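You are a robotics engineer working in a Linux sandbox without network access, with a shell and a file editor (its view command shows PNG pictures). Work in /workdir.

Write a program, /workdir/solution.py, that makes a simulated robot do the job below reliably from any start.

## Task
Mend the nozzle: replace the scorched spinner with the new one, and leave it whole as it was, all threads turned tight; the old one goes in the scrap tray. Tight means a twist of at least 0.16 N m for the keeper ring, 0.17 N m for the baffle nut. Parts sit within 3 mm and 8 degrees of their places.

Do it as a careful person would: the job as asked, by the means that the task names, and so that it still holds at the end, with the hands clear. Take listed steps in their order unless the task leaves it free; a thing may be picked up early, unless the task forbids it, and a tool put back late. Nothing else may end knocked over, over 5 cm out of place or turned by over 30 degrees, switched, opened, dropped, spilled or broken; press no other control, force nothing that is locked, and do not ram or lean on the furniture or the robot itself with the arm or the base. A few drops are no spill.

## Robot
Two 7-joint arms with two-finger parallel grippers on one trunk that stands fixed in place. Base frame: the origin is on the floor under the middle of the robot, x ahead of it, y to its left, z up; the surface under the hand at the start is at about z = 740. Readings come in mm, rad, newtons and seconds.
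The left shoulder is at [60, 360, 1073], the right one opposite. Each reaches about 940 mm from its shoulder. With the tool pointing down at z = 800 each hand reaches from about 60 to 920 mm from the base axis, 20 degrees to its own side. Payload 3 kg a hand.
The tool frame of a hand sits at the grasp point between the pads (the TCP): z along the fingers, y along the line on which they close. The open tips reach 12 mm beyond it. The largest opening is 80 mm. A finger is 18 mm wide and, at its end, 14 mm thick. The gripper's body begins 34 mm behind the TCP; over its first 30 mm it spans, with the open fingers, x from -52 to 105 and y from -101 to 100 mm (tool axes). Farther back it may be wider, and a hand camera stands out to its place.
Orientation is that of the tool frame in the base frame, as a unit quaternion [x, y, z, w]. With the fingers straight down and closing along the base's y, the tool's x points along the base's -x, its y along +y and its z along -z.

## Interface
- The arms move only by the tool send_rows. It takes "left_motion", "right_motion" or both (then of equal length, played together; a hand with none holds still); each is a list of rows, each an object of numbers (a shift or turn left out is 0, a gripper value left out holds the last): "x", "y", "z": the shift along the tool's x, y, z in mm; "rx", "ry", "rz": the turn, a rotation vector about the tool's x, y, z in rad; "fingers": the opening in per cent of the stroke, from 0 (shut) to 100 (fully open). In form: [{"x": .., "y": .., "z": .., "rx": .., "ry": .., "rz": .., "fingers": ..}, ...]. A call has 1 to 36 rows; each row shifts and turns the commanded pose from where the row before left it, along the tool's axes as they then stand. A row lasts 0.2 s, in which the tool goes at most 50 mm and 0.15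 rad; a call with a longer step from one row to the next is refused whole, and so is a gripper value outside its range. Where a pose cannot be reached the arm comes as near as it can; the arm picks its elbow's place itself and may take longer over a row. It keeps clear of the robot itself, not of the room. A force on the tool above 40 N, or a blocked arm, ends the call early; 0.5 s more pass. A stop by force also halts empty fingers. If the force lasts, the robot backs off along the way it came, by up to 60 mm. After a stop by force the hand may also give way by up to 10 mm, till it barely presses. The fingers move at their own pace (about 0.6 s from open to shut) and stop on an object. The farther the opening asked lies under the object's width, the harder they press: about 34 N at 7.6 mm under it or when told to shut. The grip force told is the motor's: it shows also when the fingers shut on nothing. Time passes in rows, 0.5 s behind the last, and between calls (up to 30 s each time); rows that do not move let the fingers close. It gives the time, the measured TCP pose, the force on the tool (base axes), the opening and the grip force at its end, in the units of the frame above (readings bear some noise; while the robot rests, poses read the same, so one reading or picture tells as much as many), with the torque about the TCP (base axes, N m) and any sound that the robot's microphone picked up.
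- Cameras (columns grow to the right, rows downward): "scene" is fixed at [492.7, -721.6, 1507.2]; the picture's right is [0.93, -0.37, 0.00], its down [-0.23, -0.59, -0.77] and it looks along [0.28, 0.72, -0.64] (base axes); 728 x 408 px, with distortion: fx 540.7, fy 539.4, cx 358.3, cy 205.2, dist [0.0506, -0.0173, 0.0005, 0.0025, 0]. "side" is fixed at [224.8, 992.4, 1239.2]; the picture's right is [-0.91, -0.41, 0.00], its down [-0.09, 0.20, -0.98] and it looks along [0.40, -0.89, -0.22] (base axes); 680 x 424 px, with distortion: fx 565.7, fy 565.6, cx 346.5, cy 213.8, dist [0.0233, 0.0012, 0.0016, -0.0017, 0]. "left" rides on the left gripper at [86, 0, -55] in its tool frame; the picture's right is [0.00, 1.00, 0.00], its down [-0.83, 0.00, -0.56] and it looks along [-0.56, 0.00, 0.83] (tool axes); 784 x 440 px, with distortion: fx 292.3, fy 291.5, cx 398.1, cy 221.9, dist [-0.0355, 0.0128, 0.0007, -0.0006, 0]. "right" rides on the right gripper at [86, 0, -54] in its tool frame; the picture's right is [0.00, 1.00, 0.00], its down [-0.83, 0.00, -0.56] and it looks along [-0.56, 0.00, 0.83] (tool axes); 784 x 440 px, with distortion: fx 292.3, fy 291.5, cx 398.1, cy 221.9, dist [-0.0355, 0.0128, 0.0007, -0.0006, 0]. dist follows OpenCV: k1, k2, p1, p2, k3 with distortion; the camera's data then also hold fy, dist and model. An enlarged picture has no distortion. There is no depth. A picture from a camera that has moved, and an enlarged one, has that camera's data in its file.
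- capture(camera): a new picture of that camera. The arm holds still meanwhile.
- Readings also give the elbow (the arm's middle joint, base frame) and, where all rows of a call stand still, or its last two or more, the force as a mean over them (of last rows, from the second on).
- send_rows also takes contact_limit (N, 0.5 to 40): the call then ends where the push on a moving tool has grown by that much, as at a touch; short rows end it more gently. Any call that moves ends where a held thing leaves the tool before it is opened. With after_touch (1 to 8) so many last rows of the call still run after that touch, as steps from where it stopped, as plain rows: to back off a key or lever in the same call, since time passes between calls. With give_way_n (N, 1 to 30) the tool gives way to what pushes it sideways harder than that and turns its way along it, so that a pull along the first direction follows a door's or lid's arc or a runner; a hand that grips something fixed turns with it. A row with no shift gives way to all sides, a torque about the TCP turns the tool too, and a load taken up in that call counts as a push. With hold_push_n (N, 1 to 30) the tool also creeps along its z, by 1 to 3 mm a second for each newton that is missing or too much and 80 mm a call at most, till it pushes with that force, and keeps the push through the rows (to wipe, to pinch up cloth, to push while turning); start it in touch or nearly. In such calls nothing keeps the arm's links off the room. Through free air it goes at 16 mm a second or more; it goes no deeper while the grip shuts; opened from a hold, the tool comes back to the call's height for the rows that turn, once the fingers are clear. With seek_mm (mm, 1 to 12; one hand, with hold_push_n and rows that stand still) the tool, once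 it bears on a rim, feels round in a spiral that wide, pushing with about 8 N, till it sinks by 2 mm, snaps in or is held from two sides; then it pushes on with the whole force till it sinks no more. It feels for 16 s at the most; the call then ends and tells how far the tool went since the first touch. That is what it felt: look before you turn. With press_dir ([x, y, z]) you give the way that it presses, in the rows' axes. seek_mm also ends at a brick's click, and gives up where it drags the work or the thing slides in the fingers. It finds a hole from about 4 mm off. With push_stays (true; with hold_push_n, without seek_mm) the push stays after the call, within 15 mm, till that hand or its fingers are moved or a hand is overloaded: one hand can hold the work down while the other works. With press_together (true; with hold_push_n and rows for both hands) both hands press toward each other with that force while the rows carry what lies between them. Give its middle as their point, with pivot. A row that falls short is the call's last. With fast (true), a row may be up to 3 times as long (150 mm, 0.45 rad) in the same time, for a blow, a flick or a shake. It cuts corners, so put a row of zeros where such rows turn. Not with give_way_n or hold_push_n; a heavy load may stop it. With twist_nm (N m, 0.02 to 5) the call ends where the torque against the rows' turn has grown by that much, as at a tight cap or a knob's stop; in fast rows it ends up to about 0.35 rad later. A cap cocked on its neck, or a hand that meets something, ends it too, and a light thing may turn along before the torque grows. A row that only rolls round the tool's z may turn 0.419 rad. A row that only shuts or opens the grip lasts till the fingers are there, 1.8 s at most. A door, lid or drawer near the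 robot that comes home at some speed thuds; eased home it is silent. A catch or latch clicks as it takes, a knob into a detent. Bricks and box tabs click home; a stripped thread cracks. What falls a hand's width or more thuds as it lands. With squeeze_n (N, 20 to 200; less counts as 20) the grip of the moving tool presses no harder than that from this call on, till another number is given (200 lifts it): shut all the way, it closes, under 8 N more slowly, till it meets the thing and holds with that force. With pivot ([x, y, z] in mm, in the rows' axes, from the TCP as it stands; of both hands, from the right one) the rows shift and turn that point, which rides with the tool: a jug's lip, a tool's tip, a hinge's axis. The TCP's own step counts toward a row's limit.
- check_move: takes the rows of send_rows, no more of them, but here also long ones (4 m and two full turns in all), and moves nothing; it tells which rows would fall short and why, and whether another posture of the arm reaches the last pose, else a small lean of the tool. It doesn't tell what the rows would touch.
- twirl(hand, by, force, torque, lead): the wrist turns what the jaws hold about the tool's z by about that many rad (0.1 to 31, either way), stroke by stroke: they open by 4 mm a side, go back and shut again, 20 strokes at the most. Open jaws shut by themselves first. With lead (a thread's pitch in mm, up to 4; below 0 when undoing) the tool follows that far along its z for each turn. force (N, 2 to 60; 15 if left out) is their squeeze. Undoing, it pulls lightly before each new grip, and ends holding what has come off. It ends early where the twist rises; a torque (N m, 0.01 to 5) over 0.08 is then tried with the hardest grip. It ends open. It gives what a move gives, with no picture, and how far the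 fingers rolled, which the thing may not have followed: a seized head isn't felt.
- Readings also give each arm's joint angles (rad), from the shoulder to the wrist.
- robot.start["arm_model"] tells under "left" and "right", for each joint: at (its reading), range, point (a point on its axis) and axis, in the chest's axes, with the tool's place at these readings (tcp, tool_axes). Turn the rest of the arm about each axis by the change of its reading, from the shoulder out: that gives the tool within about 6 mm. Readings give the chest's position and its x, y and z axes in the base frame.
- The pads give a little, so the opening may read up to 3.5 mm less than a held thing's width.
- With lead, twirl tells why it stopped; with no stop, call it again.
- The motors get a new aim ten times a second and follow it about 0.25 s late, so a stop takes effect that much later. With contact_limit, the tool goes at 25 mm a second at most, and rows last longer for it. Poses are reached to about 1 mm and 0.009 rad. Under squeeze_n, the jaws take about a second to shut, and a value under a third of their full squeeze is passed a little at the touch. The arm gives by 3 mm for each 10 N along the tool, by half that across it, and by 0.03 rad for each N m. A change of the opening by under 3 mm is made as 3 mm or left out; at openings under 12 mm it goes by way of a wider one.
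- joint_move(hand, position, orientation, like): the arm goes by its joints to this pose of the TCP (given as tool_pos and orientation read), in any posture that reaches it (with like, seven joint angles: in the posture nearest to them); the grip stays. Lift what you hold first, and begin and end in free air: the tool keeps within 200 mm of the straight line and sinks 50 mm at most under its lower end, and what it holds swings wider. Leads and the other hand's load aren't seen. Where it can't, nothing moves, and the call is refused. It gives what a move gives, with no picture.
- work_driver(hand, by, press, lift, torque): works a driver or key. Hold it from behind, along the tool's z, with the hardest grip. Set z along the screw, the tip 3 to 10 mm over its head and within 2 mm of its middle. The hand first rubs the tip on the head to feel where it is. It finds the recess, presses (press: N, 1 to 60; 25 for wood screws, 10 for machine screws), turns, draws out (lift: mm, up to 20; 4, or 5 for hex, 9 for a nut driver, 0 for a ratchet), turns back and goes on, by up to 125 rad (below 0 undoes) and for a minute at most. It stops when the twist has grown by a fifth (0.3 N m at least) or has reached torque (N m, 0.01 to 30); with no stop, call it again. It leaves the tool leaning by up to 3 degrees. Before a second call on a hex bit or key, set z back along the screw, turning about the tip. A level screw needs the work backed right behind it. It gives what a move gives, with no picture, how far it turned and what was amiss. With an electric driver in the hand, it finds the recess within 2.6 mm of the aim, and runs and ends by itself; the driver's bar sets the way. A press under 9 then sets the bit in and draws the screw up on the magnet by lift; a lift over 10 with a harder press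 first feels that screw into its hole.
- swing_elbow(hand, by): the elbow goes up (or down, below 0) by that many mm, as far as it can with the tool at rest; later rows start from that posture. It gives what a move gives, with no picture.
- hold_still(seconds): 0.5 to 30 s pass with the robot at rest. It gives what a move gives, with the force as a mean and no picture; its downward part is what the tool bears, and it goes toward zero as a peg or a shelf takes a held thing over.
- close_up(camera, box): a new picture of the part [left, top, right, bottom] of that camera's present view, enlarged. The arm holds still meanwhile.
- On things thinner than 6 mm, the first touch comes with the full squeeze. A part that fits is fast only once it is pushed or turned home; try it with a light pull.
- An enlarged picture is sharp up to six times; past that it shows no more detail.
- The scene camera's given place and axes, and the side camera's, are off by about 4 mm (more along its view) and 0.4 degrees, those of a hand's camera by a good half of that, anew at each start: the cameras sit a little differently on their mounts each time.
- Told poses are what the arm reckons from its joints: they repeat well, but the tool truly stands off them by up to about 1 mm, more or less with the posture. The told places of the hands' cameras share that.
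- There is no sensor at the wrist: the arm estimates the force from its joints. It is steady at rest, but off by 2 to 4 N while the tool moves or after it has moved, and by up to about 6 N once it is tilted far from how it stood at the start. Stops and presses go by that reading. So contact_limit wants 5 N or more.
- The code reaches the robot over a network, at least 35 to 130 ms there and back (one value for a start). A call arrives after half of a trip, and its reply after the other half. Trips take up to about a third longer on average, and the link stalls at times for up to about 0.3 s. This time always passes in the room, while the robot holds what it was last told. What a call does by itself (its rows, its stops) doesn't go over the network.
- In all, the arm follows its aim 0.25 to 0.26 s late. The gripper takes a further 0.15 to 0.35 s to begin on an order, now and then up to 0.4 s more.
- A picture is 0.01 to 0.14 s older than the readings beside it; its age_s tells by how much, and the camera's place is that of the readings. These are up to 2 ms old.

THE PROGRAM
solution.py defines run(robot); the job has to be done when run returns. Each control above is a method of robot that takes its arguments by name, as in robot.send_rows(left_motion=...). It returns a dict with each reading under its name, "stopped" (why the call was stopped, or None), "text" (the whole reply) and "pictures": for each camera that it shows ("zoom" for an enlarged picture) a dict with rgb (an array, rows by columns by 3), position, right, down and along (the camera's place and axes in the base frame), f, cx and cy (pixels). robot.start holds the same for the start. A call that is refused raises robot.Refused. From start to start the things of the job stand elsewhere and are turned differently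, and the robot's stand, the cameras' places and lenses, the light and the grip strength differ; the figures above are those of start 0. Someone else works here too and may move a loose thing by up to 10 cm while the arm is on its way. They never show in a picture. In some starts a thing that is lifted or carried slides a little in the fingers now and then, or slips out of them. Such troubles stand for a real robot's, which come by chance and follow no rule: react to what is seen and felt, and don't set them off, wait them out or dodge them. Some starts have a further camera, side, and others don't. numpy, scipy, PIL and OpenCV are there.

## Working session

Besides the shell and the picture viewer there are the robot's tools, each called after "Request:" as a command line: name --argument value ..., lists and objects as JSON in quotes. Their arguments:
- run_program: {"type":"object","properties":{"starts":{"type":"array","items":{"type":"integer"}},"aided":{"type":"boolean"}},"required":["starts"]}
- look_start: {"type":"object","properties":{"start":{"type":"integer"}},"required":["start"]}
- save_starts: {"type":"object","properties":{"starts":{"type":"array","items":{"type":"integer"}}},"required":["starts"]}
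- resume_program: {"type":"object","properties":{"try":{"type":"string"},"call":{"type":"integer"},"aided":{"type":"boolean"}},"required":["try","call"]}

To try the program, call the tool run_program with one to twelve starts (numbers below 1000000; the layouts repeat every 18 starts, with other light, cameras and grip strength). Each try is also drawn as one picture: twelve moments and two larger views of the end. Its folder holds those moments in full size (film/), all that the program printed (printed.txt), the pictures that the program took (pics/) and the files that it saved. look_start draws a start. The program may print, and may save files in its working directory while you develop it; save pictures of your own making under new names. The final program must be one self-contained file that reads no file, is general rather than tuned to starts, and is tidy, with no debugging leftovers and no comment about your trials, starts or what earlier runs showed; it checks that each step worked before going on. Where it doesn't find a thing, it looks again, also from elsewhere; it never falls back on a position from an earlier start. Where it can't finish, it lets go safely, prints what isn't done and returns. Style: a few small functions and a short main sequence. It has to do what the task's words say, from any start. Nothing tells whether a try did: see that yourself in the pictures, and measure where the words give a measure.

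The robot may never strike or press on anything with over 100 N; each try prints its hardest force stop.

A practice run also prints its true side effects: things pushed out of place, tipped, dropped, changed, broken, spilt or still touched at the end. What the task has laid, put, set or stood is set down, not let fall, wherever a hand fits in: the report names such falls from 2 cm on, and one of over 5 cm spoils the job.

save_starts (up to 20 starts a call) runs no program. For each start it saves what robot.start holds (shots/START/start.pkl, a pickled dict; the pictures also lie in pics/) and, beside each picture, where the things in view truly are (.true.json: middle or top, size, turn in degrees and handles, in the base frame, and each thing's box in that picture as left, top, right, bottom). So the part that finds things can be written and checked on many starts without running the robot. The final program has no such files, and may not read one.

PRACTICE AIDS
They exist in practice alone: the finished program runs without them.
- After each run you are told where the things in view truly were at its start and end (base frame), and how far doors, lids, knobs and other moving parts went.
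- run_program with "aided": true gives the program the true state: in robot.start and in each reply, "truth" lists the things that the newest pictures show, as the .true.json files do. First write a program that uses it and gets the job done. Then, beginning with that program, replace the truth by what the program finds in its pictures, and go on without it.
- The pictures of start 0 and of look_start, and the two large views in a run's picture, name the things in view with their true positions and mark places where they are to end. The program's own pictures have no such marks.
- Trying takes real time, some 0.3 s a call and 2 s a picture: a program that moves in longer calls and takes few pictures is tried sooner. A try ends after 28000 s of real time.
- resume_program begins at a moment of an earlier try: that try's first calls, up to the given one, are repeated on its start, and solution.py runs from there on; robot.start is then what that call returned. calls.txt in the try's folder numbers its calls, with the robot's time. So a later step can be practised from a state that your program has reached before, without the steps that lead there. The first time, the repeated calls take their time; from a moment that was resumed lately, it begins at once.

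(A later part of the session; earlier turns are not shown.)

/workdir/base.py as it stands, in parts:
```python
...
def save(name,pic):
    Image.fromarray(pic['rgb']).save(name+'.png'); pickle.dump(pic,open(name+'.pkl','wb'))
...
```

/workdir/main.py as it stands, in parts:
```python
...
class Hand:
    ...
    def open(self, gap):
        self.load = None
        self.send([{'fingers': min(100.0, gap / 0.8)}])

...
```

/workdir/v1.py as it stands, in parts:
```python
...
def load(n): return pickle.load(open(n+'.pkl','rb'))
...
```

```bash
cd /workdir && for s in 2 3 9 7 4; do echo == $s; grep -h "FIT" runs/018_start$s/printed.txt | grep -v "tilt 0 " | cut -c1-200; done; grep -n -A28 "^put_on baffle nut #271" runs/018_start2/printed.txt | cut -c1-230
```

```text
== 2
  FIT37 insert baffle nut [ 661.3  -139.25  943.25] score 0.75 d_guess [ 1.55  0.25 -0.95] err [ 2.3   0.75 -0.75] tilt 1 yaw -178.0
  FIT41 insert rubber bumper [ 660.51 -138.9   945.95] score 0.49 d_guess [0.6  1.   1.15] err [ 0.51  1.1  -0.05] tilt 2 yaw -17.0
== 3
  FIT34 insert rubber bumper [ 761.12 -137.7   945.2 ] score 0.39 d_guess [ 1.55  1.6  -0.7 ] err [ 1.12  1.3  -1.8 ] tilt 4 yaw -11.0
== 9
  FIT32 insert rubber bumper [ 659.03 -189.    947.2 ] score 0.48 d_guess [-0.4  1.2  1.8] err [-0.97  1.    1.2 ] tilt 2 yaw -20.0
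  FIT34 insert rubber bumper [ 657.3  -187.15  948.2 ] score 0.47 d_guess [-2.35  2.75  3.6 ] err [-2.7   2.85  3.2 ] tilt 2 yaw -20.0
  FIT36 insert rubber bumper [ 660.  -188.5  947.3] score 0.46 d_guess [0.15 1.8  2.4 ] err [-1.   1.5  1.3] tilt 2 yaw -16.0
== 7
  FIT32 insert rubber bumper [760.73 -87.5  947.25] score 0.46 d_guess [0.3  1.5  2.25] err [-0.27  1.5   1.25] tilt 2 yaw -19.0
== 4
  FIT37 insert rubber bumper [ 658.02 -137.7   947.4 ] score 0.47 d_guess [-2.65  2.1   2.5 ] err [-1.98  2.3   2.4 ] tilt 2 yaw -4.0
  FIT39 insert rubber bumper [ 659.07 -138.    947.9 ] score 0.46 d_guess [-1.   1.8  2.4] err [-0.93  2.    1.9 ] tilt 3 yaw -5.0
328:put_on baffle nut #271
329- plan baffle nut #271
330-  plan (array([ 577.85, -309.54,  755.1 ]), np.float64(0.1499999999999988), 0.0)
331-    #273 783s send_ right=5 [577.9, -310.1, 957.4] yaw 0.16 lean -0.00 F [1.9, 0.0, 0.3] gap 45.6 
332-    #274 790s send_ right=30 conta=10 [578.0, -309.7, 810.4] yaw 0.15 lean -0.00 F [0.4, -2.3, -0.5] gap 45.6 
333-  FIT32 inspect baffle nut [ 577.45 -309.69  740.1 ] score 0.84 d_guess [-0.4  -0.15  0.  ] err [0.45 0.31 0.1 ] tilt 0 yaw 173.0
334- grasp baffle nut #276
335-    #277 791s send_ right=1 [577.9, -309.7, 810.5] yaw 0.15 lean -0.00 F [0.2, -2.2, -0.7] gap 39.6 
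336-    #278 793s send_ right=4 conta=10 [577.6, -310.2, 780.6] yaw 0.14 lean -0.00 F [1.2, -1.7, 0.1] gap 39.6 
337-    #279 795s send_ right=7 conta=8 [577.8, -310.4, 755.0] yaw 0.14 lean -0.00 F [1.5, -1.8, -0.8] gap 39.6 
338-    #280 796s send_ right=1 squee=200 [577.6, -310.4, 755.0] yaw 0.15 lean -0.00 F [0.5, -1.9, -1.5] gap 0.0 
339-baffle nut: the fingers closed to 0.0 mm, not on the part
340- empty_hands #280
341-    #281 797s send_ right=1 [577.6, -310.4, 754.9] yaw 0.15 lean -0.00 F [0.5, -1.7, -1.7] gap 20.0 
342-    #282 802s send_ right=21 [577.6, -309.9, 956.9] yaw 0.15 lean 0.00 F [1.3, -0.9, -1.8] gap 20.0 
343-put_on baffle nut #282
344- plan baffle nut #282
345-  plan (array([ 577.45, -309.69,  755.1 ]), np.float64(0.1499999999999988), 0.0)
346-    #284 808s send_ right=30 conta=10 [577.4, -310.0, 809.8] yaw 0.15 lean -0.00 F [0.2, -1.7, 1.5] gap 20.0 
347-  FIT33 inspect baffle nut [ 582.75 -313.34  740.1 ] score 0.10 d_guess [ 5.3  -3.65  0.  ] err [49.75 61.66  0.1 ] tilt 0 yaw -178.0
348- search baffle nut #286
349-    #287 811s send_ right=8 [577.3, -310.2, 957.1] yaw 0.15 lean 0.00 F [1.1, -1.5, -1.2] gap 20.0 
350-    #288 813s send_ right=6 [561.1, -129.7, 1080.6] yaw 0.00 lean 0.15 F [2.0, -1.6, -2.0] gap 20.0 
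351-    #289 814s send_ right=1 [561.1, -130.2, 1080.4] yaw 0.00 lean 0.15 F [1.8, -1.5, -2.7] gap 20.0 
352-  FIT34 search baffle nut [ 533.   -374.45  740.35] score 0.98 d_guess [1.   1.55 0.25] err [0.   0.55 0.35] tilt 0 yaw -178.0
353-  FIT35 search baffle nut [ 533.  -374.6  740.1] score 0.97 d_guess [ 0.   -0.15  0.  ] err [0.  0.4 0.1] tilt 0 yaw -178.0
354- plan baffle nut #291
355-  plan (array([ 533. , -374.6,  755.1]), np.float64(-1.1102230246251565e-15), 0.0)
356-    #293 816s send_ right=7 [531.4, -374.6, 957.1] yaw -0.00 lean 0.00 F [-0.2, -1.0, -0.6] gap 20.0 
```

```bash
cd /workdir && for s in 017_start1 018_start2 018_start3 018_start7 018_start9 018_start4; do echo == $s; grep -hE "twirl|^ lift (keeper|baffle nut)|^ tighten" runs/$s/printed.txt | grep -v "force=30 by=-31 lead=-1.5 .* gap \(0.0\|5.6\)" | sed -e 's/force=30//; s/stops so far: [0-9]*, the hardest at 40 N//' | cut -c1-250; done
```

```text
== 017_start1
 lift baffle nut #57
    #58 149s twirl  by=-31 lead=-1.0 [659.8, -40.7, 929.6] yaw -2.09 lean -0.01 F [0.0, 0.9, -1.0] gap 37.7 >> fingers rolled: -16.773 / strokes: 7
    #59 224s twirl  by=-31 lead=-1.0 [660.1, -40.0, 933.0] yaw -2.09 lean -0.01 F [1.0, 0.2, -1.2] gap 37.7 >> fingers rolled: -15.708 / strokes: 6
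    #60 256s twirl  by=-31 lead=-1.0 [660.1, -40.2, 938.7] yaw -2.09 lean -0.01 F [-0.1, 0.7, -1.1] gap 23.6 >> fingers rolled: -6.283 / strokes: 3 / stopped: it has come off its thread and is still held
 lift keeper ring #102
    #103 384s twirl  by=-31 lead=-1.5 [659.9, -40.3, 912.9] yaw -2.08 lean 0.00 F [-0.1, 0.3, -0.7] gap 57.6 >> fingers rolled: -13.631 / strokes: 6
    #104 471s twirl  by=-31 lead=-1.5 [659.8, -40.0, 916.2] yaw -0.23 lean 0.01 F [-0.1, 1.4, 0.3] gap 58.0 >> fingers rolled: -11.921 / strokes: 8
    #105 481s twirl  by=-31 lead=-1.5 [660.5, -39.9, 922.0] yaw -1.98 lean 0.00 F [0.6, 0.9, -1.0] gap 37.0 >> fingers rolled: -4.538 / strokes: 2 / stopped: it has come off its thread and is still held
 lift keeper ring #197
 tighten keeper ring #213
    #214 728s twirl  by=31 lead=1.5 torqu=0.35 [659.9, -40.3, 909.7] yaw -1.23 lean -0.01 F [0.0, 1.4, -1.1] gap 57.3 >> fingers rolled: 16.93 / strokes: 6
    #216 755s twirl  by=31 lead=1.5 torqu=0.35 [659.9, -40.2, 909.7] yaw 0.76 lean -0.00 F [-0.2, 1.4, -0.2] gap 57.3 >> fingers rolled: 1.92 / strokes: 3 / stopped: the twist at the wrist rose to the torque asked for
    #218 769s twirl  by=31 lead=1.5 torqu=0.35 [660.6, -40.0, 910.4] yaw 0.73 lean 0.00 F [-1.1, 2.3, -0.7] gap 57.1 >> fingers rolled: 0.017 / strokes: 2 / stopped: the twist at the wrist rose to the torque asked for
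 lift baffle nut #253
 tighten baffle nut #269
    #270 901s twirl  by=31 lead=1.0 torqu=0.35 [660.1, -40.2, 928.6] yaw -1.40 lean -0.01 F [-0.8, 0.8, -0.5] gap 36.7 >> fingers rolled: 17.104 / strokes: 6
    #272 964s twirl  by=31 lead=1.0 torqu=0.35 [660.0, -40.3, 927.7] yaw -1.76 lean 0.00 F [-0.9, 1.6, -0.8] gap 37.6 >> fingers rolled: 16.057 / strokes: 6
    #274 1002s twirl  by=31 lead=1.0 torqu=0.35 [659.6, -40.3, 925.9] yaw -0.30 lean 0.01 F [0.9, 0.3, -0.5] gap 37.7 >> fingers rolled: 5.445 / strokes: 4 / stopped: the twist at the wrist rose to the torque asked for
    #276 1015s twirl  by=31 lead=1.0 torqu=0.35 [661.0, -40.6, 927.2] yaw -0.38 lean 0.00 F [-0.3, 1.5, 0.0] gap 37.7 >> fingers rolled: 0.035 / strokes: 2 / stopped: the twist at the wrist rose to the torque asked for
== 018_start2
 lift baffle nut #60
    #61 142s twirl  by=-31 lead=-1.0 [659.6, -139.7, 930.7] yaw -2.09 lean -0.00 F [-1.2, -1.7, -1.5] gap 37.7 >> fingers rolled: -16.755 / strokes: 6
    #62 218s twirl  by=-31 lead=-1.0 [659.7, -140.0, 933.9] yaw -2.08 lean 0.01 F [0.1, -1.9, -1.4] gap 37.6 >> fingers rolled: -15.708 / strokes: 6
    #63 250s twirl  by=-31 lead=-1.0 [660.1, -139.3, 939.8] yaw -2.09 lean 0.01 F [-0.7, -0.6, -1.5] gap 23.6 >> fingers rolled: -6.283 / strokes: 3 / stopped: it has come off its thread and is still held
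 lift keeper ring #105
    #106 380s twirl  by=-31 lead=-1.5 [660.0, -139.6, 914.7] yaw -2.09 lean -0.00 F [0.5, -2.4, -2.8] gap 57.1 >> fingers rolled: -13.631 / strokes: 6
    #107 412s twirl  by=-31 lead=-1.5 [659.5, -139.4, 920.9] yaw -2.09 lean -0.01 F [0.3, -0.1, -1.8] gap 37.1 >> fingers rolled: -6.283 / strokes: 3 / stopped: it has come off its thread and is still held
 lift keeper ring #224
 tighten keeper ring #240
    #241 707s twirl  by=31 lead=1.5 torqu=0.35 [659.7, -139.8, 911.7] yaw -1.94 lean -0.00 F [0.8, 0.1, -1.4] gap 57.0 >> fingers rolled: 17.628 / strokes: 7
    #243 735s twirl  by=31 lead=1.5 torqu=0.35 [659.8, -139.6, 911.6] yaw -0.42 lean -0.01 F [0.5, -1.7, -1.1] gap 57.1 >> fingers rolled: 1.309 / strokes: 3 / stopped: the twist at the wrist rose to the torque asked for
    #245 748s twirl  by=31 lead=1.5 torqu=0.35 [659.8, -139.7, 911.6] yaw -0.45 lean 0.00 F [-0.5, -0.8, -1.0] gap 57.1 >> fingers rolled: 0.017 / strokes: 2 / stopped: the twist at the wrist rose to the torque asked for
 lift baffle nut #300
 tighten baffle nut #317
    #318 919s twirl  by=31 lead=1.0 torqu=0.35 [660.1, -139.5, 930.8] yaw -1.94 lean -0.01 F [1.3, -1.0, -1.3] gap 38.1 >> fingers rolled: 17.628 / strokes: 7
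    #320 983s twirl  by=31 lead=1.0 torqu=0.35 [659.7, -139.7, 928.3] yaw -1.94 lean 0.01 F [0.5, -0.6, -1.2] gap 38.1 >> fingers rolled: 15.708 / strokes: 6
    #322 1021s twirl  by=31 lead=1.0 torqu=0.35 [660.1, -139.4, 928.0] yaw 0.47 lean 0.01 F [0.3, -1.2, -1.5] gap 37.7 >> fingers rolled: 4.538 / strokes: 4 / stopped: the twist at the wrist rose to the torque asked for
    #324 1034s twirl  by=31 lead=1.0 torqu=0.35 [660.2, -139.4, 928.3] yaw 0.39 lean -0.00 F [-1.0, -2.5, -1.8] gap 37.7 >> fingers rolled: 0.035 / strokes: 2 / stopped: the twist at the wrist rose to the torque asked for
== 018_start3
 lift baffle nut #57
    #58 153s twirl  by=-31 lead=-1.0 [759.9, -140.4, 930.4] yaw -2.27 lean 0.00 F [-0.3, 0.5, -0.3] gap 37.8 >> fingers rolled: -16.598 / strokes: 7
    #59 230s twirl  by=-31 lead=-1.0 [760.2, -140.0, 932.9] yaw -2.27 lean 0.00 F [0.7, -0.3, -1.1] gap 37.8 >> fingers rolled: -15.708 / strokes: 6
    #60 262s twirl  by=-31 lead=-1.0 [760.7, -140.3, 939.9] yaw -2.44 lean 0.01 F [-0.5, -0.1, -0.6] gap 23.7 >> fingers rolled: -6.109 / strokes: 3 / stopped: it has come off its thread and is still held
 lift keeper ring #105
    #106 395s twirl  by=-31 lead=-1.5 [760.1, -140.1, 914.2] yaw -2.27 lean 0.00 F [-0.3, 0.3, 0.5] gap 57.1 >> fingers rolled: -13.456 / strokes: 6
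    #107 428s twirl  by=-31 lead=-1.5 [760.1, -140.6, 920.9] yaw -2.27 lean 0.00 F [0.7, 0.7, -1.9] gap 37.2 >> fingers rolled: -6.283 / strokes: 3 / stopped: it has come off its thread and is still held
 lift keeper ring #202
 tighten keeper ring #218
    #219 678s twirl  by=31 lead=1.5 torqu=0.35 [760.3, -140.0, 911.4] yaw -1.58 lean -0.00 F [-0.8, -0.4, 0.6] gap 57.1 >> fingers rolled: 17.279 / strokes: 7
    #221 706s twirl  by=31 lead=1.5 torqu=0.35 [759.8, -140.4, 910.8] yaw 0.73 lean -0.00 F [0.0, 1.1, 0.1] gap 57.3 >> fingers rolled: 1.71 / strokes: 3 / stopped: the twist at the wrist rose to the torque asked for
    #223 719s twirl  by=31 lead=1.5 torqu=0.35 [759.6, -140.5, 910.6] yaw 0.70 lean -0.00 F [0.0, -0.1, 0.5] gap 57.5 >> fingers rolled: 0.017 / strokes: 2 / stopped: the twist at the wrist rose to the torque asked for
 lift baffle nut #258
 tighten baffle nut #274
    #275 848s twirl  by=31 lead=1.0 torqu=0.35 [760.2, -139.5, 932.8] yaw -1.58 lean -0.01 F [-0.5, 0.3, 0.5] gap 37.8 >> fingers rolled: 17.279 / strokes: 7
    #277 912s twirl  by=31 lead=1.0 torqu=0.35 [759.9, -140.0, 932.1] yaw -1.59 lean -0.00 F [-1.6, 0.8, 1.3] gap 37.6 >> fingers rolled: 15.708 / strokes: 6
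    #279 957s twirl  by=31 lead=1.0 torqu=0.35 [759.5, -140.3, 931.9] yaw 0.72 lean -0.01 F [-0.6, 1.1, 0.4] gap 37.2 >> fingers rolled: 4.992 / strokes: 5 / stopped: the twist at the wrist rose to the torque asked for
    #281 1022s twirl  by=31 lead=1.0 torqu=0.35 [759.6, -139.7, 931.7] yaw 0.67 lean -0.01 F [0.1, 0.4, 0.5] gap 36.3 >> fingers rolled: 9.425 / strokes: 7
    #283 1087s twirl  by=31 lead=1.0 torqu=0.35 [759.4, -140.7, 931.7] yaw 0.64 lean -0.01 F [-0.8, 1.1, 0.4] gap 36.3 >> fingers rolled: 9.407 / strokes: 7
    #285 1133s twirl  by=31 lead=1.0 torqu=0.35 [760.2, -139.9, 932.0] yaw 1.48 lean -0.00 F [-0.7, 0.6, 0.2] gap 36.8 >> fingers rolled: 3.246 / strokes: 6 / stopped: the twist at the wrist rose to the torque asked for
    #287 1176s twirl  by=31 lead=1.0 torqu=0.35 [760.4, -140.1, 931.9] yaw 0.52 lean 0.01 F [-0.6, 1.1, 0.5] gap 37.4 >> fingers rolled: 7.261 / strokes: 5 / stopped: the twist at the wrist rose to the torque asked for
== 018_start7
 lift baffle nut #57
    #58 141s twirl  by=-31 lead=-1.0 [760.2, -89.4, 929.9] yaw -2.26 lean 0.01 F [0.9, 1.2, 0.2] gap 37.6 >> fingers rolled: -13.456 / strokes: 6
    #59 217s twirl  by=-31 lead=-1.0 [760.0, -90.1, 932.0] yaw -2.25 lean 0.01 F [1.3, 0.6, -0.7] gap 37.6 >> fingers rolled: -15.708 / strokes: 6
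    #60 263s twirl  by=-31 lead=-1.0 [759.5, -90.2, 938.8] yaw -2.25 lean 0.01 F [2.1, -0.9, -1.4] gap 23.8 >> fingers rolled: -9.425 / strokes: 4 / stopped: it has come off its thread and is still held
 lift keeper ring #102
    #103 392s twirl  by=-31 lead=-1.5 [760.6, -89.5, 914.0] yaw -2.27 lean 0.01 F [1.0, -0.2, -1.0] gap 57.4 >> fingers rolled: -13.456 / strokes: 6
    #104 452s twirl  by=-31 lead=-1.5 [759.6, -89.7, 921.6] yaw -2.27 lean 0.01 F [1.6, -1.3, -0.3] gap 37.4 >> fingers rolled: -10.472 / strokes: 6 / stopped: it has come off its thread and is still held
 lift keeper ring #195
 tighten keeper ring #211
    #212 705s twirl  by=31 lead=1.5 torqu=0.35 [760.0, -90.1, 911.6] yaw -1.58 lean -0.00 F [0.9, 0.5, -0.1] gap 57.4 >> fingers rolled: 17.279 / strokes: 7
    #214 733s twirl  by=31 lead=1.5 torqu=0.35 [760.1, -89.9, 911.0] yaw 0.56 lean 0.00 F [0.4, 0.2, -1.7] gap 57.2 >> fingers rolled: 1.71 / strokes: 3 / stopped: the twist at the wrist rose to the torque asked for
    #216 746s twirl  by=31 lead=1.5 torqu=0.35 [760.1, -89.8, 911.1] yaw 0.53 lean -0.00 F [0.2, -1.1, -2.2] gap 57.2 >> fingers rolled: 0.017 / strokes: 2 / stopped: the twist at the wrist rose to the torque asked for
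 lift baffle nut #251
 tighten baffle nut #267
    #268 879s twirl  by=31 lead=1.0 torqu=0.35 [760.3, -89.5, 931.8] yaw -1.57 lean 0.00 F [0.0, 0.9, -2.1] gap 37.6 >> fingers rolled: 17.279 / strokes: 7
    #270 943s twirl  by=31 lead=1.0 torqu=0.35 [760.3, -90.4, 929.0] yaw -1.59 lean 0.00 F [3.1, 0.5, -1.3] gap 37.6 >> fingers rolled: 15.708 / strokes: 6
    #272 979s twirl  by=31 lead=1.0 torqu=0.35 [760.7, -89.7, 928.0] yaw 0.69 lean 0.01 F [-0.4, 0.3, -0.5] gap 37.6 >> fingers rolled: 4.992 / strokes: 4 / stopped: the twist at the wrist rose to the torque asked for
    #274 992s twirl  by=31 lead=1.0 torqu=0.35 [760.4, -90.0, 928.1] yaw 0.62 lean -0.00 F [1.8, -0.1, -0.5] gap 37.8 >> fingers rolled: 0.035 / strokes: 2 / stopped: the twist at the wrist rose to the torque asked for
== 018_start9
 lift baffle nut #57
    #58 150s twirl  by=-31 lead=-1.0 [659.8, -189.7, 930.7] yaw -2.10 lean -0.00 F [1.4, 0.3, 0.1] gap 37.8 >> fingers rolled: -16.773 / strokes: 7
    #59 225s twirl  by=-31 lead=-1.0 [659.9, -189.5, 933.6] yaw -2.10 lean 0.00 F [1.3, -0.2, 0.0] gap 37.8 >> fingers rolled: -15.708 / strokes: 6
    #60 257s twirl  by=-31 lead=-1.0 [659.5, -190.5, 940.1] yaw -2.10 lean 0.01 F [-0.3, 0.3, -0.9] gap 23.7 >> fingers rolled: -6.283 / strokes: 3 / stopped: it has come off its thread and is still held
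 lift keeper ring #102
    #103 382s twirl  by=-31 lead=-1.5 [659.8, -190.0, 915.4] yaw -2.08 lean 0.01 F [-0.1, 1.7, -0.3] gap 57.4 >> fingers rolled: -13.631 / strokes: 6
    #104 431s twirl  by=-31 lead=-1.5 [659.6, -190.0, 922.9] yaw -2.07 lean 0.00 F [0.5, 0.4, -1.7] gap 37.3 >> fingers rolled: -9.425 / strokes: 4 / stopped: it has come off its thread and is still held
 lift keeper ring #201
 tighten keeper ring #217
    #218 686s twirl  by=31 lead=1.5 torqu=0.35 [659.9, -189.7, 911.4] yaw -1.57 lean -0.01 F [1.1, -0.6, 0.9] gap 57.3 >> fingers rolled: 17.279 / strokes: 7
    #220 714s twirl  by=31 lead=1.5 torqu=0.35 [659.9, -189.6, 910.9] yaw 0.62 lean -0.00 F [1.2, 0.3, 0.1] gap 57.1 >> fingers rolled: 1.71 / strokes: 3 / stopped: the twist at the wrist rose to the torque asked for
    #222 728s twirl  by=31 lead=1.5 torqu=0.35 [660.0, -189.6, 911.0] yaw 0.58 lean -0.00 F [1.5, 1.7, 1.4] gap 57.3 >> fingers rolled: 0.017 / strokes: 2 / stopped: the twist at the wrist rose to the torque asked for
 lift baffle nut #257
 tighten baffle nut #274
    #275 862s twirl  by=31 lead=1.0 torqu=0.35 [659.7, -189.8, 931.8] yaw -1.58 lean -0.01 F [-0.2, -0.5, 2.2] gap 36.6 >> fingers rolled: 17.279 / strokes: 7
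    #277 926s twirl  by=31 lead=1.0 torqu=0.35 [659.8, -189.7, 929.4] yaw -1.59 lean -0.01 F [-0.3, 1.1, 1.0] gap 37.8 >> fingers rolled: 15.708 / strokes: 6
    #279 962s twirl  by=31 lead=1.0 torqu=0.35 [659.3, -190.2, 928.9] yaw 0.71 lean -0.01 F [1.6, -1.3, 1.8] gap 37.8 >> fingers rolled: 4.974 / strokes: 4 / stopped: the twist at the wrist rose to the torque asked for
    #281 994s twirl  by=31 lead=1.0 torqu=0.35 [659.3, -189.4, 928.8] yaw -0.90 lean -0.00 F [1.4, 0.3, -0.1] gap 37.4 >> fingers rolled: 4.712 / strokes: 4 / stopped: the twist at the wrist rose to the torque asked for
== 018_start4
 lift baffle nut #59
    #60 152s twirl  by=-31 lead=-1.0 [660.3, -139.8, 930.3] yaw -2.09 lean -0.01 F [-1.4, -2.4, -1.0] gap 37.6 >> fingers rolled: -16.755 / strokes: 6
    #61 227s twirl  by=-31 lead=-1.0 [660.0, -139.9, 932.9] yaw -2.09 lean -0.01 F [-0.8, -2.6, -2.2] gap 37.6 >> fingers rolled: -15.708 / strokes: 6
    #62 259s twirl  by=-31 lead=-1.0 [659.8, -139.6, 939.0] yaw -2.09 lean -0.00 F [-0.4, -1.1, -2.5] gap 23.6 >> fingers rolled: -6.283 / strokes: 3 / stopped: it has come off its thread and is still held
 lift keeper ring #104
    #105 386s twirl  by=-31 lead=-1.5 [660.1, -139.9, 915.1] yaw -2.09 lean 0.00 F [0.4, -2.7, -2.3] gap 57.2 >> fingers rolled: -13.631 / strokes: 6
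    #106 454s twirl  by=-31 lead=-1.5 [660.1, -139.3, 917.3] yaw 1.74 lean 0.01 F [0.5, -1.7, -1.8] gap 56.8 >> fingers rolled: -8.029 / strokes: 6
    #107 523s twirl  by=-31 lead=-1.5 [660.7, -140.3, 920.2] yaw 2.36 lean 0.02 F [-0.7, -3.0, -0.7] gap 56.8 >> fingers rolled: -7.976 / strokes: 8
    #108 581s twirl  by=-31 lead=-1.5 [660.7, -137.8, 923.5] yaw -2.96 lean 0.01 F [-0.7, -1.4, -2.2] gap 56.8 >> fingers rolled: -3.281 / strokes: 6 / stopped: it turns too hard, or the strokes slip, at about 0.51 N m
 lift keeper ring #122
    #123 743s twirl  by=-31 lead=-1.5 [660.3, -140.1, 919.7] yaw 1.96 lean -0.00 F [0.9, -2.1, 1.0] gap 56.8 >>  / fingers rolled: -12.427 / strokes: 7
    #124 774s twirl  by=-31 lead=-1.5 [660.1, -139.0, 922.2] yaw -1.77 lean 0.00 F [0.0, -2.8, -0.9] gap 56.8 >>  / fingers rolled: -1.85 / strokes: 4 / stopped: it turns too hard, or the strokes slip, at about 0.54 N m
    #129 845s twirl  by=-31 lead=-1.5 [661.7, -140.7, 922.7] yaw 2.64 lean 0.00 F [-1.1, -2.5, -0.7] gap 16.0 >>  / stopped: the force on the tool passed its limit at 40 N (the readings are from after the stop); the commanded pose is now the measured
 lift keeper ring #140
    #141 958s twirl  by=-31 lead=-1.5 [661.1, -140.6, 919.0] yaw 2.33 lean 0.01 F [-0.6, -2.3, -2.7] gap 56.8 >>  / fingers rolled: -12.409 / strokes: 7
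 lift keeper ring #158
    #159 1050s twirl  by=-31 lead=-1.5 [660.2, -139.5, 920.8] yaw -2.09 lean 0.00 F [-0.1, -3.8, -2.5] gap 37.2 >>  / fingers rolled: -4.189 / strokes: 2 / stopped: it has come off its thread and is still held
 lift keeper ring #243
 tighten keeper ring #259
    #260 1286s twirl  by=31 lead=1.5 torqu=0.35 [660.5, -139.8, 912.4] yaw -1.93 lean 0.01 F [-0.2, -2.9, -1.1] gap 57.2 >>  / fingers rolled: 17.628 / strokes: 7
    #262 1326s twirl  by=31 lead=1.5 torqu=0.35 [660.5, -139.8, 912.1] yaw 0.65 lean -0.00 F [-0.9, -4.7, -3.3] gap 57.2 >>  / fingers rolled: 3.526 / strokes: 4 / stopped: the twist at the wrist rose to the torque asked for
    #264 1340s twirl  by=31 lead=1.5 torqu=0.35 [660.6, -139.6, 912.2] yaw 0.61 lean -0.00 F [-0.7, -2.1, -2.5] gap 57.2 >>  / fingers rolled: 0.035 / strokes: 2 / stopped: the twist at the wrist rose to the torque asked for
 lift baffle nut #299
 tighten baffle nut #316
    #317 1477s twirl  by=31 lead=1.0 torqu=0.35 [660.2, -139.6, 932.7] yaw -1.92 lean -0.01 F [-0.2, -3.1, -1.9] gap 36.8 >>  / fingers rolled: 17.628 / strokes: 7
    #319 1541s twirl  by=31 lead=1.0 torqu=0.35 [660.4, -139.1, 930.6] yaw -1.93 lean -0.01 F [-0.7, -3.4, -1.8] gap 37.6 >>  / fingers rolled: 15.708 / strokes: 6
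    #321 1578s twirl  by=31 lead=1.0 torqu=0.35 [659.8, -140.1, 929.8] yaw 0.68 lean 0.00 F [-1.7, -2.4, -3.1] gap 37.6 >>  / fingers rolled: 4.538 / strokes: 4 / stopped: the twist at the wrist rose to the torque asked for
    #323 1637s twirl  by=31 lead=1.0 torqu=0.35 [659.7, -140.6, 930.2] yaw 1.07 lean 0.00 F [0.3, -3.5, -1.5] gap 37.6 >>  / fingers rolled: 5.847 / strokes: 8 / stopped: the twist at the wrist rose to the torque asked for
```

```bash
cd /workdir && ls *.py && ls runs/018_start9/pics | head -80 | tr '\n' ' ' && cat mont.py && cat shots/9/pics/000_scene.true.json | head -c 2500
```

```text
base.py
debug.py
e1.py
e10.py
e11.py
e2.py
e3.py
e4.py
e5.py
e6.py
e7.py
e8.py
e9.py
main.py
mont.py
solution.py
t1.py
t2.py
t3.py
t4.py
t5.py
t6.py
t7.py
t8.py
t9.py
v1.py
vis0.py
000_left.json 000_left.png 000_right.json 000_right.png 000_scene.json 000_scene.png 000_side.json 000_side.png 006_right.json 006_right.png 007_zoom.json 007_zoom.png 010_right.json 010_right.png 011_zoom.json 011_zoom.png 014_right.json 014_right.png 015_zoom.json 015_zoom.png 021_right.json 021_right.png 030_right.json 030_right.png 037_right.json 037_right.png 038_zoom.json 038_zoom.png 057_right.json 057_right.png 058_zoom.json 058_zoom.png 063_right.json 063_right.png 064_zoom.json 064_zoom.png 087_right.json 087_right.png 088_zoom.json 088_zoom.png 092_right.json 092_right.png 093_zoom.json 093_zoom.png 110_right.json 110_right.png 111_zoom.json 111_zoom.png 115_right.json 115_right.png 116_zoom.json 116_zoom.png 137_right.json 137_right.png 138_zoom.json 138_zoom.png 142_right.json 142_right.png 143_zoom.json 143_zoom.png 163_left.json 163_left.png 164_zoom.json 164_zoom.png 174_left.json 174_left.png 187_left.json 187_left.png 188_zoom.json 188_zoom.png 194_right.json 194_right.png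 195_zoom.json 195_zoom.png 200_right.json 200_right.png 201_zoom.json 201_zoom.png 210_right.json 210_right.png import sys
from PIL import Image, ImageDraw
def mont(files,out,cols=2,w=None,rot=0):
    ims=[Image.open(f).convert('RGB').rotate(rot) for f in files]
    if w: ims=[i.resize((w,int(i.height*w/i.width)),Image.LANCZOS) for i in ims]
    W=max(i.width for i in ims);H=max(i.height for i in ims)
    M=Image.new('RGB',(W*cols,H*((len(ims)+cols-1)//cols)))
    for k,i in enumerate(ims):
        ImageDraw.Draw(i).text((3,3),'/'.join(files[k].split('/')[-2:]),fill=(255,255,0))
        M.paste(i,((k%cols)*W,(k//cols)*H))
    M.save(out)
if __name__=='__main__':
    mont(sys.argv[4:],sys.argv[1],int(sys.argv[2]),int(sys.argv[3]) or None)
{"time_s": 0.0, "things": [{"name": "spinner", "centre": [567.0, -103.0, 748.0], "size": [47.0, 47.0, 16.0], "yaw": 20.0, "tilt": 0, "foot_top_z": [740.0, 756.0], "box": [318, 314, 345, 339]}, {"name": "baffle disc", "centre": [660.0, -190.0, 909.0], "size": [35.0, 35.0, 8.0], "yaw": -20.0, "tilt": 0, "foot_top_z": [905.0, 913.0], "box": [397, 243, 419, 257]}, {"name": "keeper ring", "centre": [660.0, -190.0, 897.0], "size": [38.0, 38.0, 15.0], "yaw": -20.0, "tilt": 0, "foot_top_z": [889.0, 905.0]}, {"name": "baffle nut", "centre": [660.0, -190.0, 919.0], "size": [25.0, 25.0, 12.0], "yaw": -20.0, "tilt": 0, "foot_top_z": [913.0, 925.0], "box": [401, 236, 416, 252]}, {"name": "rubber bumper", "centre": [660.0, -190.0, 883.0], "size": [59.0, 59.0, 54.0], "yaw": -20.0, "tilt": 0, "foot_top_z": [856.0, 910.0], "box": [389, 239, 426, 286]}, {"name": "scrap", "top": [814.0, 48.0, 744.0], "size": [124.0, 94.0], "yaw": -63.0}, {"name": "scrap tray", "centre": [814.0, 48.0, 755.0], "size": [130.0, 100.0, 30.0], "yaw": -63.0, "tilt": 0, "foot_top_z":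 [740.0, 770.0], "box": [330, 211, 398, 254]}]}
```

View /workdir/runs/018_start5/film.png

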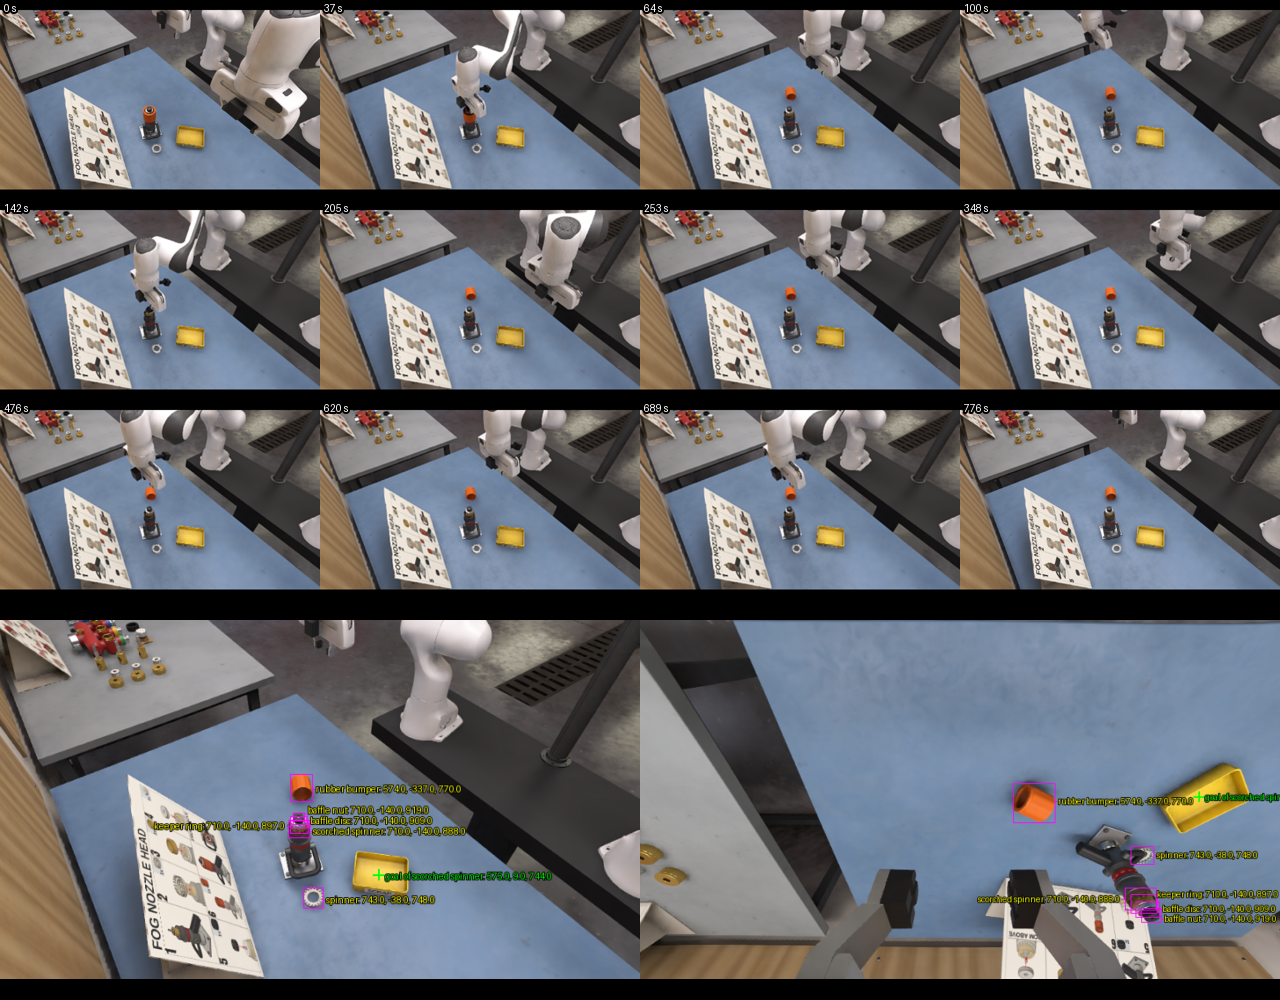

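```bash
cd /workdir && cat > fv.py <<'EOF'
import pickle,sys,glob,numpy as np
from PIL import Image, ImageDraw
def sheet(files,out,cols=4,w=392):
    ims=[]
    for f in files:
        d=pickle.load(open(f,'rb')); im=Image.fromarray(d['views'][-1][0]['rgb']).resize((w,int(w*440/784)),Image.LANCZOS)
        ImageDraw.Draw(im).text((3,3),'%s %s %s %.2f'%(f[-10:-4],d['who'],d['name'],d['score']),fill=(255,255,0)); ims.append(im)
    H=ims[0].height; M=Image.new('RGB',(w*cols,H*((len(ims)+cols-1)//cols)))
    for k,i in enumerate(ims): M.paste(i,((k%cols)*w,(k//cols)*H))
    M.save(out)
if __name__=='__main__':
    r=sys.argv[1]; sheet(['runs/%s/fit%03d.pkl'%(r,int(n)) for n in sys.argv[3:]],'o.png',int(sys.argv[2]),1568//int(sys.argv[2]))
EOF
grep FIT runs/018_start9/printed.txt | cut -c1-70; python3 fv.py 018_start9 3 5 7 9 11 13 21 22 24 28 30 32 37
```

```text
  FIT1 search rubber bumper [ 658.55 -191.85  857.2 ] score 0.83 d_gue
  FIT2 search rubber bumper [ 659.4 -192.1  856. ] score 0.79 d_guess 
  FIT3 find_nozzle rubber bumper [ 659.65 -192.35  856.15] score 0.73 
  FIT4 inspect rubber bumper [ 659.85 -189.95  856.55] score 0.79 d_gu
  FIT5 inspect rubber bumper [ 515.76 -314.89  740.3 ] score 0.99 d_gu
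  FIT6 inspect baffle nut [ 660.   -189.7   913.25] score 0.70 d_guess
  FIT7 inspect baffle nut [629.3   -2.13 740.3 ] score 0.89 d_guess [-
  FIT8 inspect baffle disc [ 660.1  -190.1   905.35] score 0.85 d_gues
  FIT9 inspect baffle disc [ 628.51 -389.88  740.3 ] score 0.92 d_gues
  FIT10 inspect keeper ring [ 659.85 -190.1   890.05] score 0.79 d_gue
  FIT11 inspect keeper ring [531.78   0.29 740.3 ] score 0.99 d_guess 
  FIT12 inspect scorched spinner [ 660.1  -189.85  880.05] score 0.57 
  FIT13 inspect scorched spinner [586.53  83.56 740.3 ] score 0.90 d_g
  FIT14 inspect scorched spinner [821.8  50.3 744.3] score 0.74 d_gues
  FIT15 search new spinner [ 566.25 -103.15  739.6 ] score 1.05 d_gues
  FIT16 search new spinner [ 566.1  -103.15  740.3 ] score 1.05 d_gues
  FIT17 inspect new spinner [ 567.1  -102.55  740.3 ] score 1.06 d_gue
  FIT18 insert new spinner [ 660.14 -189.55  943.65] score 0.61 d_gues
  FIT19 inspect new spinner [ 660.1  -189.45  880.45] score 0.68 d_gue
  FIT20 inspect keeper ring [532.03   0.29 740.3 ] score 1.00 d_guess 
  FIT21 insert keeper ring [ 661.5  -189.85  944.65] score 0.73 d_gues
  FIT22 inspect keeper ring [ 659.95 -189.7   894.1 ] score 0.78 d_gue
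  FIT23 inspect keeper ring [ 660.   -189.7   889.55] score 0.72 d_gue
  FIT24 inspect baffle disc [ 628.76 -390.03  740.3 ] score 0.91 d_gue
  FIT25 insert baffle disc [ 660.3 -189.4  944.7] score 0.96 d_guess [
  FIT26 inspect baffle disc [ 660.1  -189.55  905.9 ] score 0.72 d_gue
  FIT27 inspect baffle nut [629.3   -2.28 740.3 ] score 0.88 d_guess [
  FIT28 insert baffle nut [ 662.68 -190.05  943.55] score 0.64 d_guess
  FIT29 inspect baffle nut [ 660.1  -189.95  919.5 ] score 0.73 d_gues
  FIT30 inspect baffle nut [ 659.8  -189.7   913.95] score 0.65 d_gues
  FIT31 inspect rubber bumper [ 515.51 -315.04  740.3 ] score 1.02 d_g
  FIT32 insert rubber bumper [ 659.03 -189.    947.2 ] score 0.48 d_gu
  FIT33 inspect rubber bumper [ 514.56 -316.72  740.3 ] score 1.01 d_g
  FIT34 insert rubber bumper [ 657.3  -187.15  948.2 ] score 0.47 d_gu
  FIT35 inspect rubber bumper [ 515.13 -315.25  740.3 ] score 0.98 d_g
  FIT36 insert rubber bumper [ 660.  -188.5  947.3] score 0.46 d_guess
  FIT37 inspect rubber bumper [ 659.7  -190.25  857.55] score 0.82 d_g
  FIT38 inspect rubber bumper [ 659.7  -189.95  856.45] score 0.80 d_g
```

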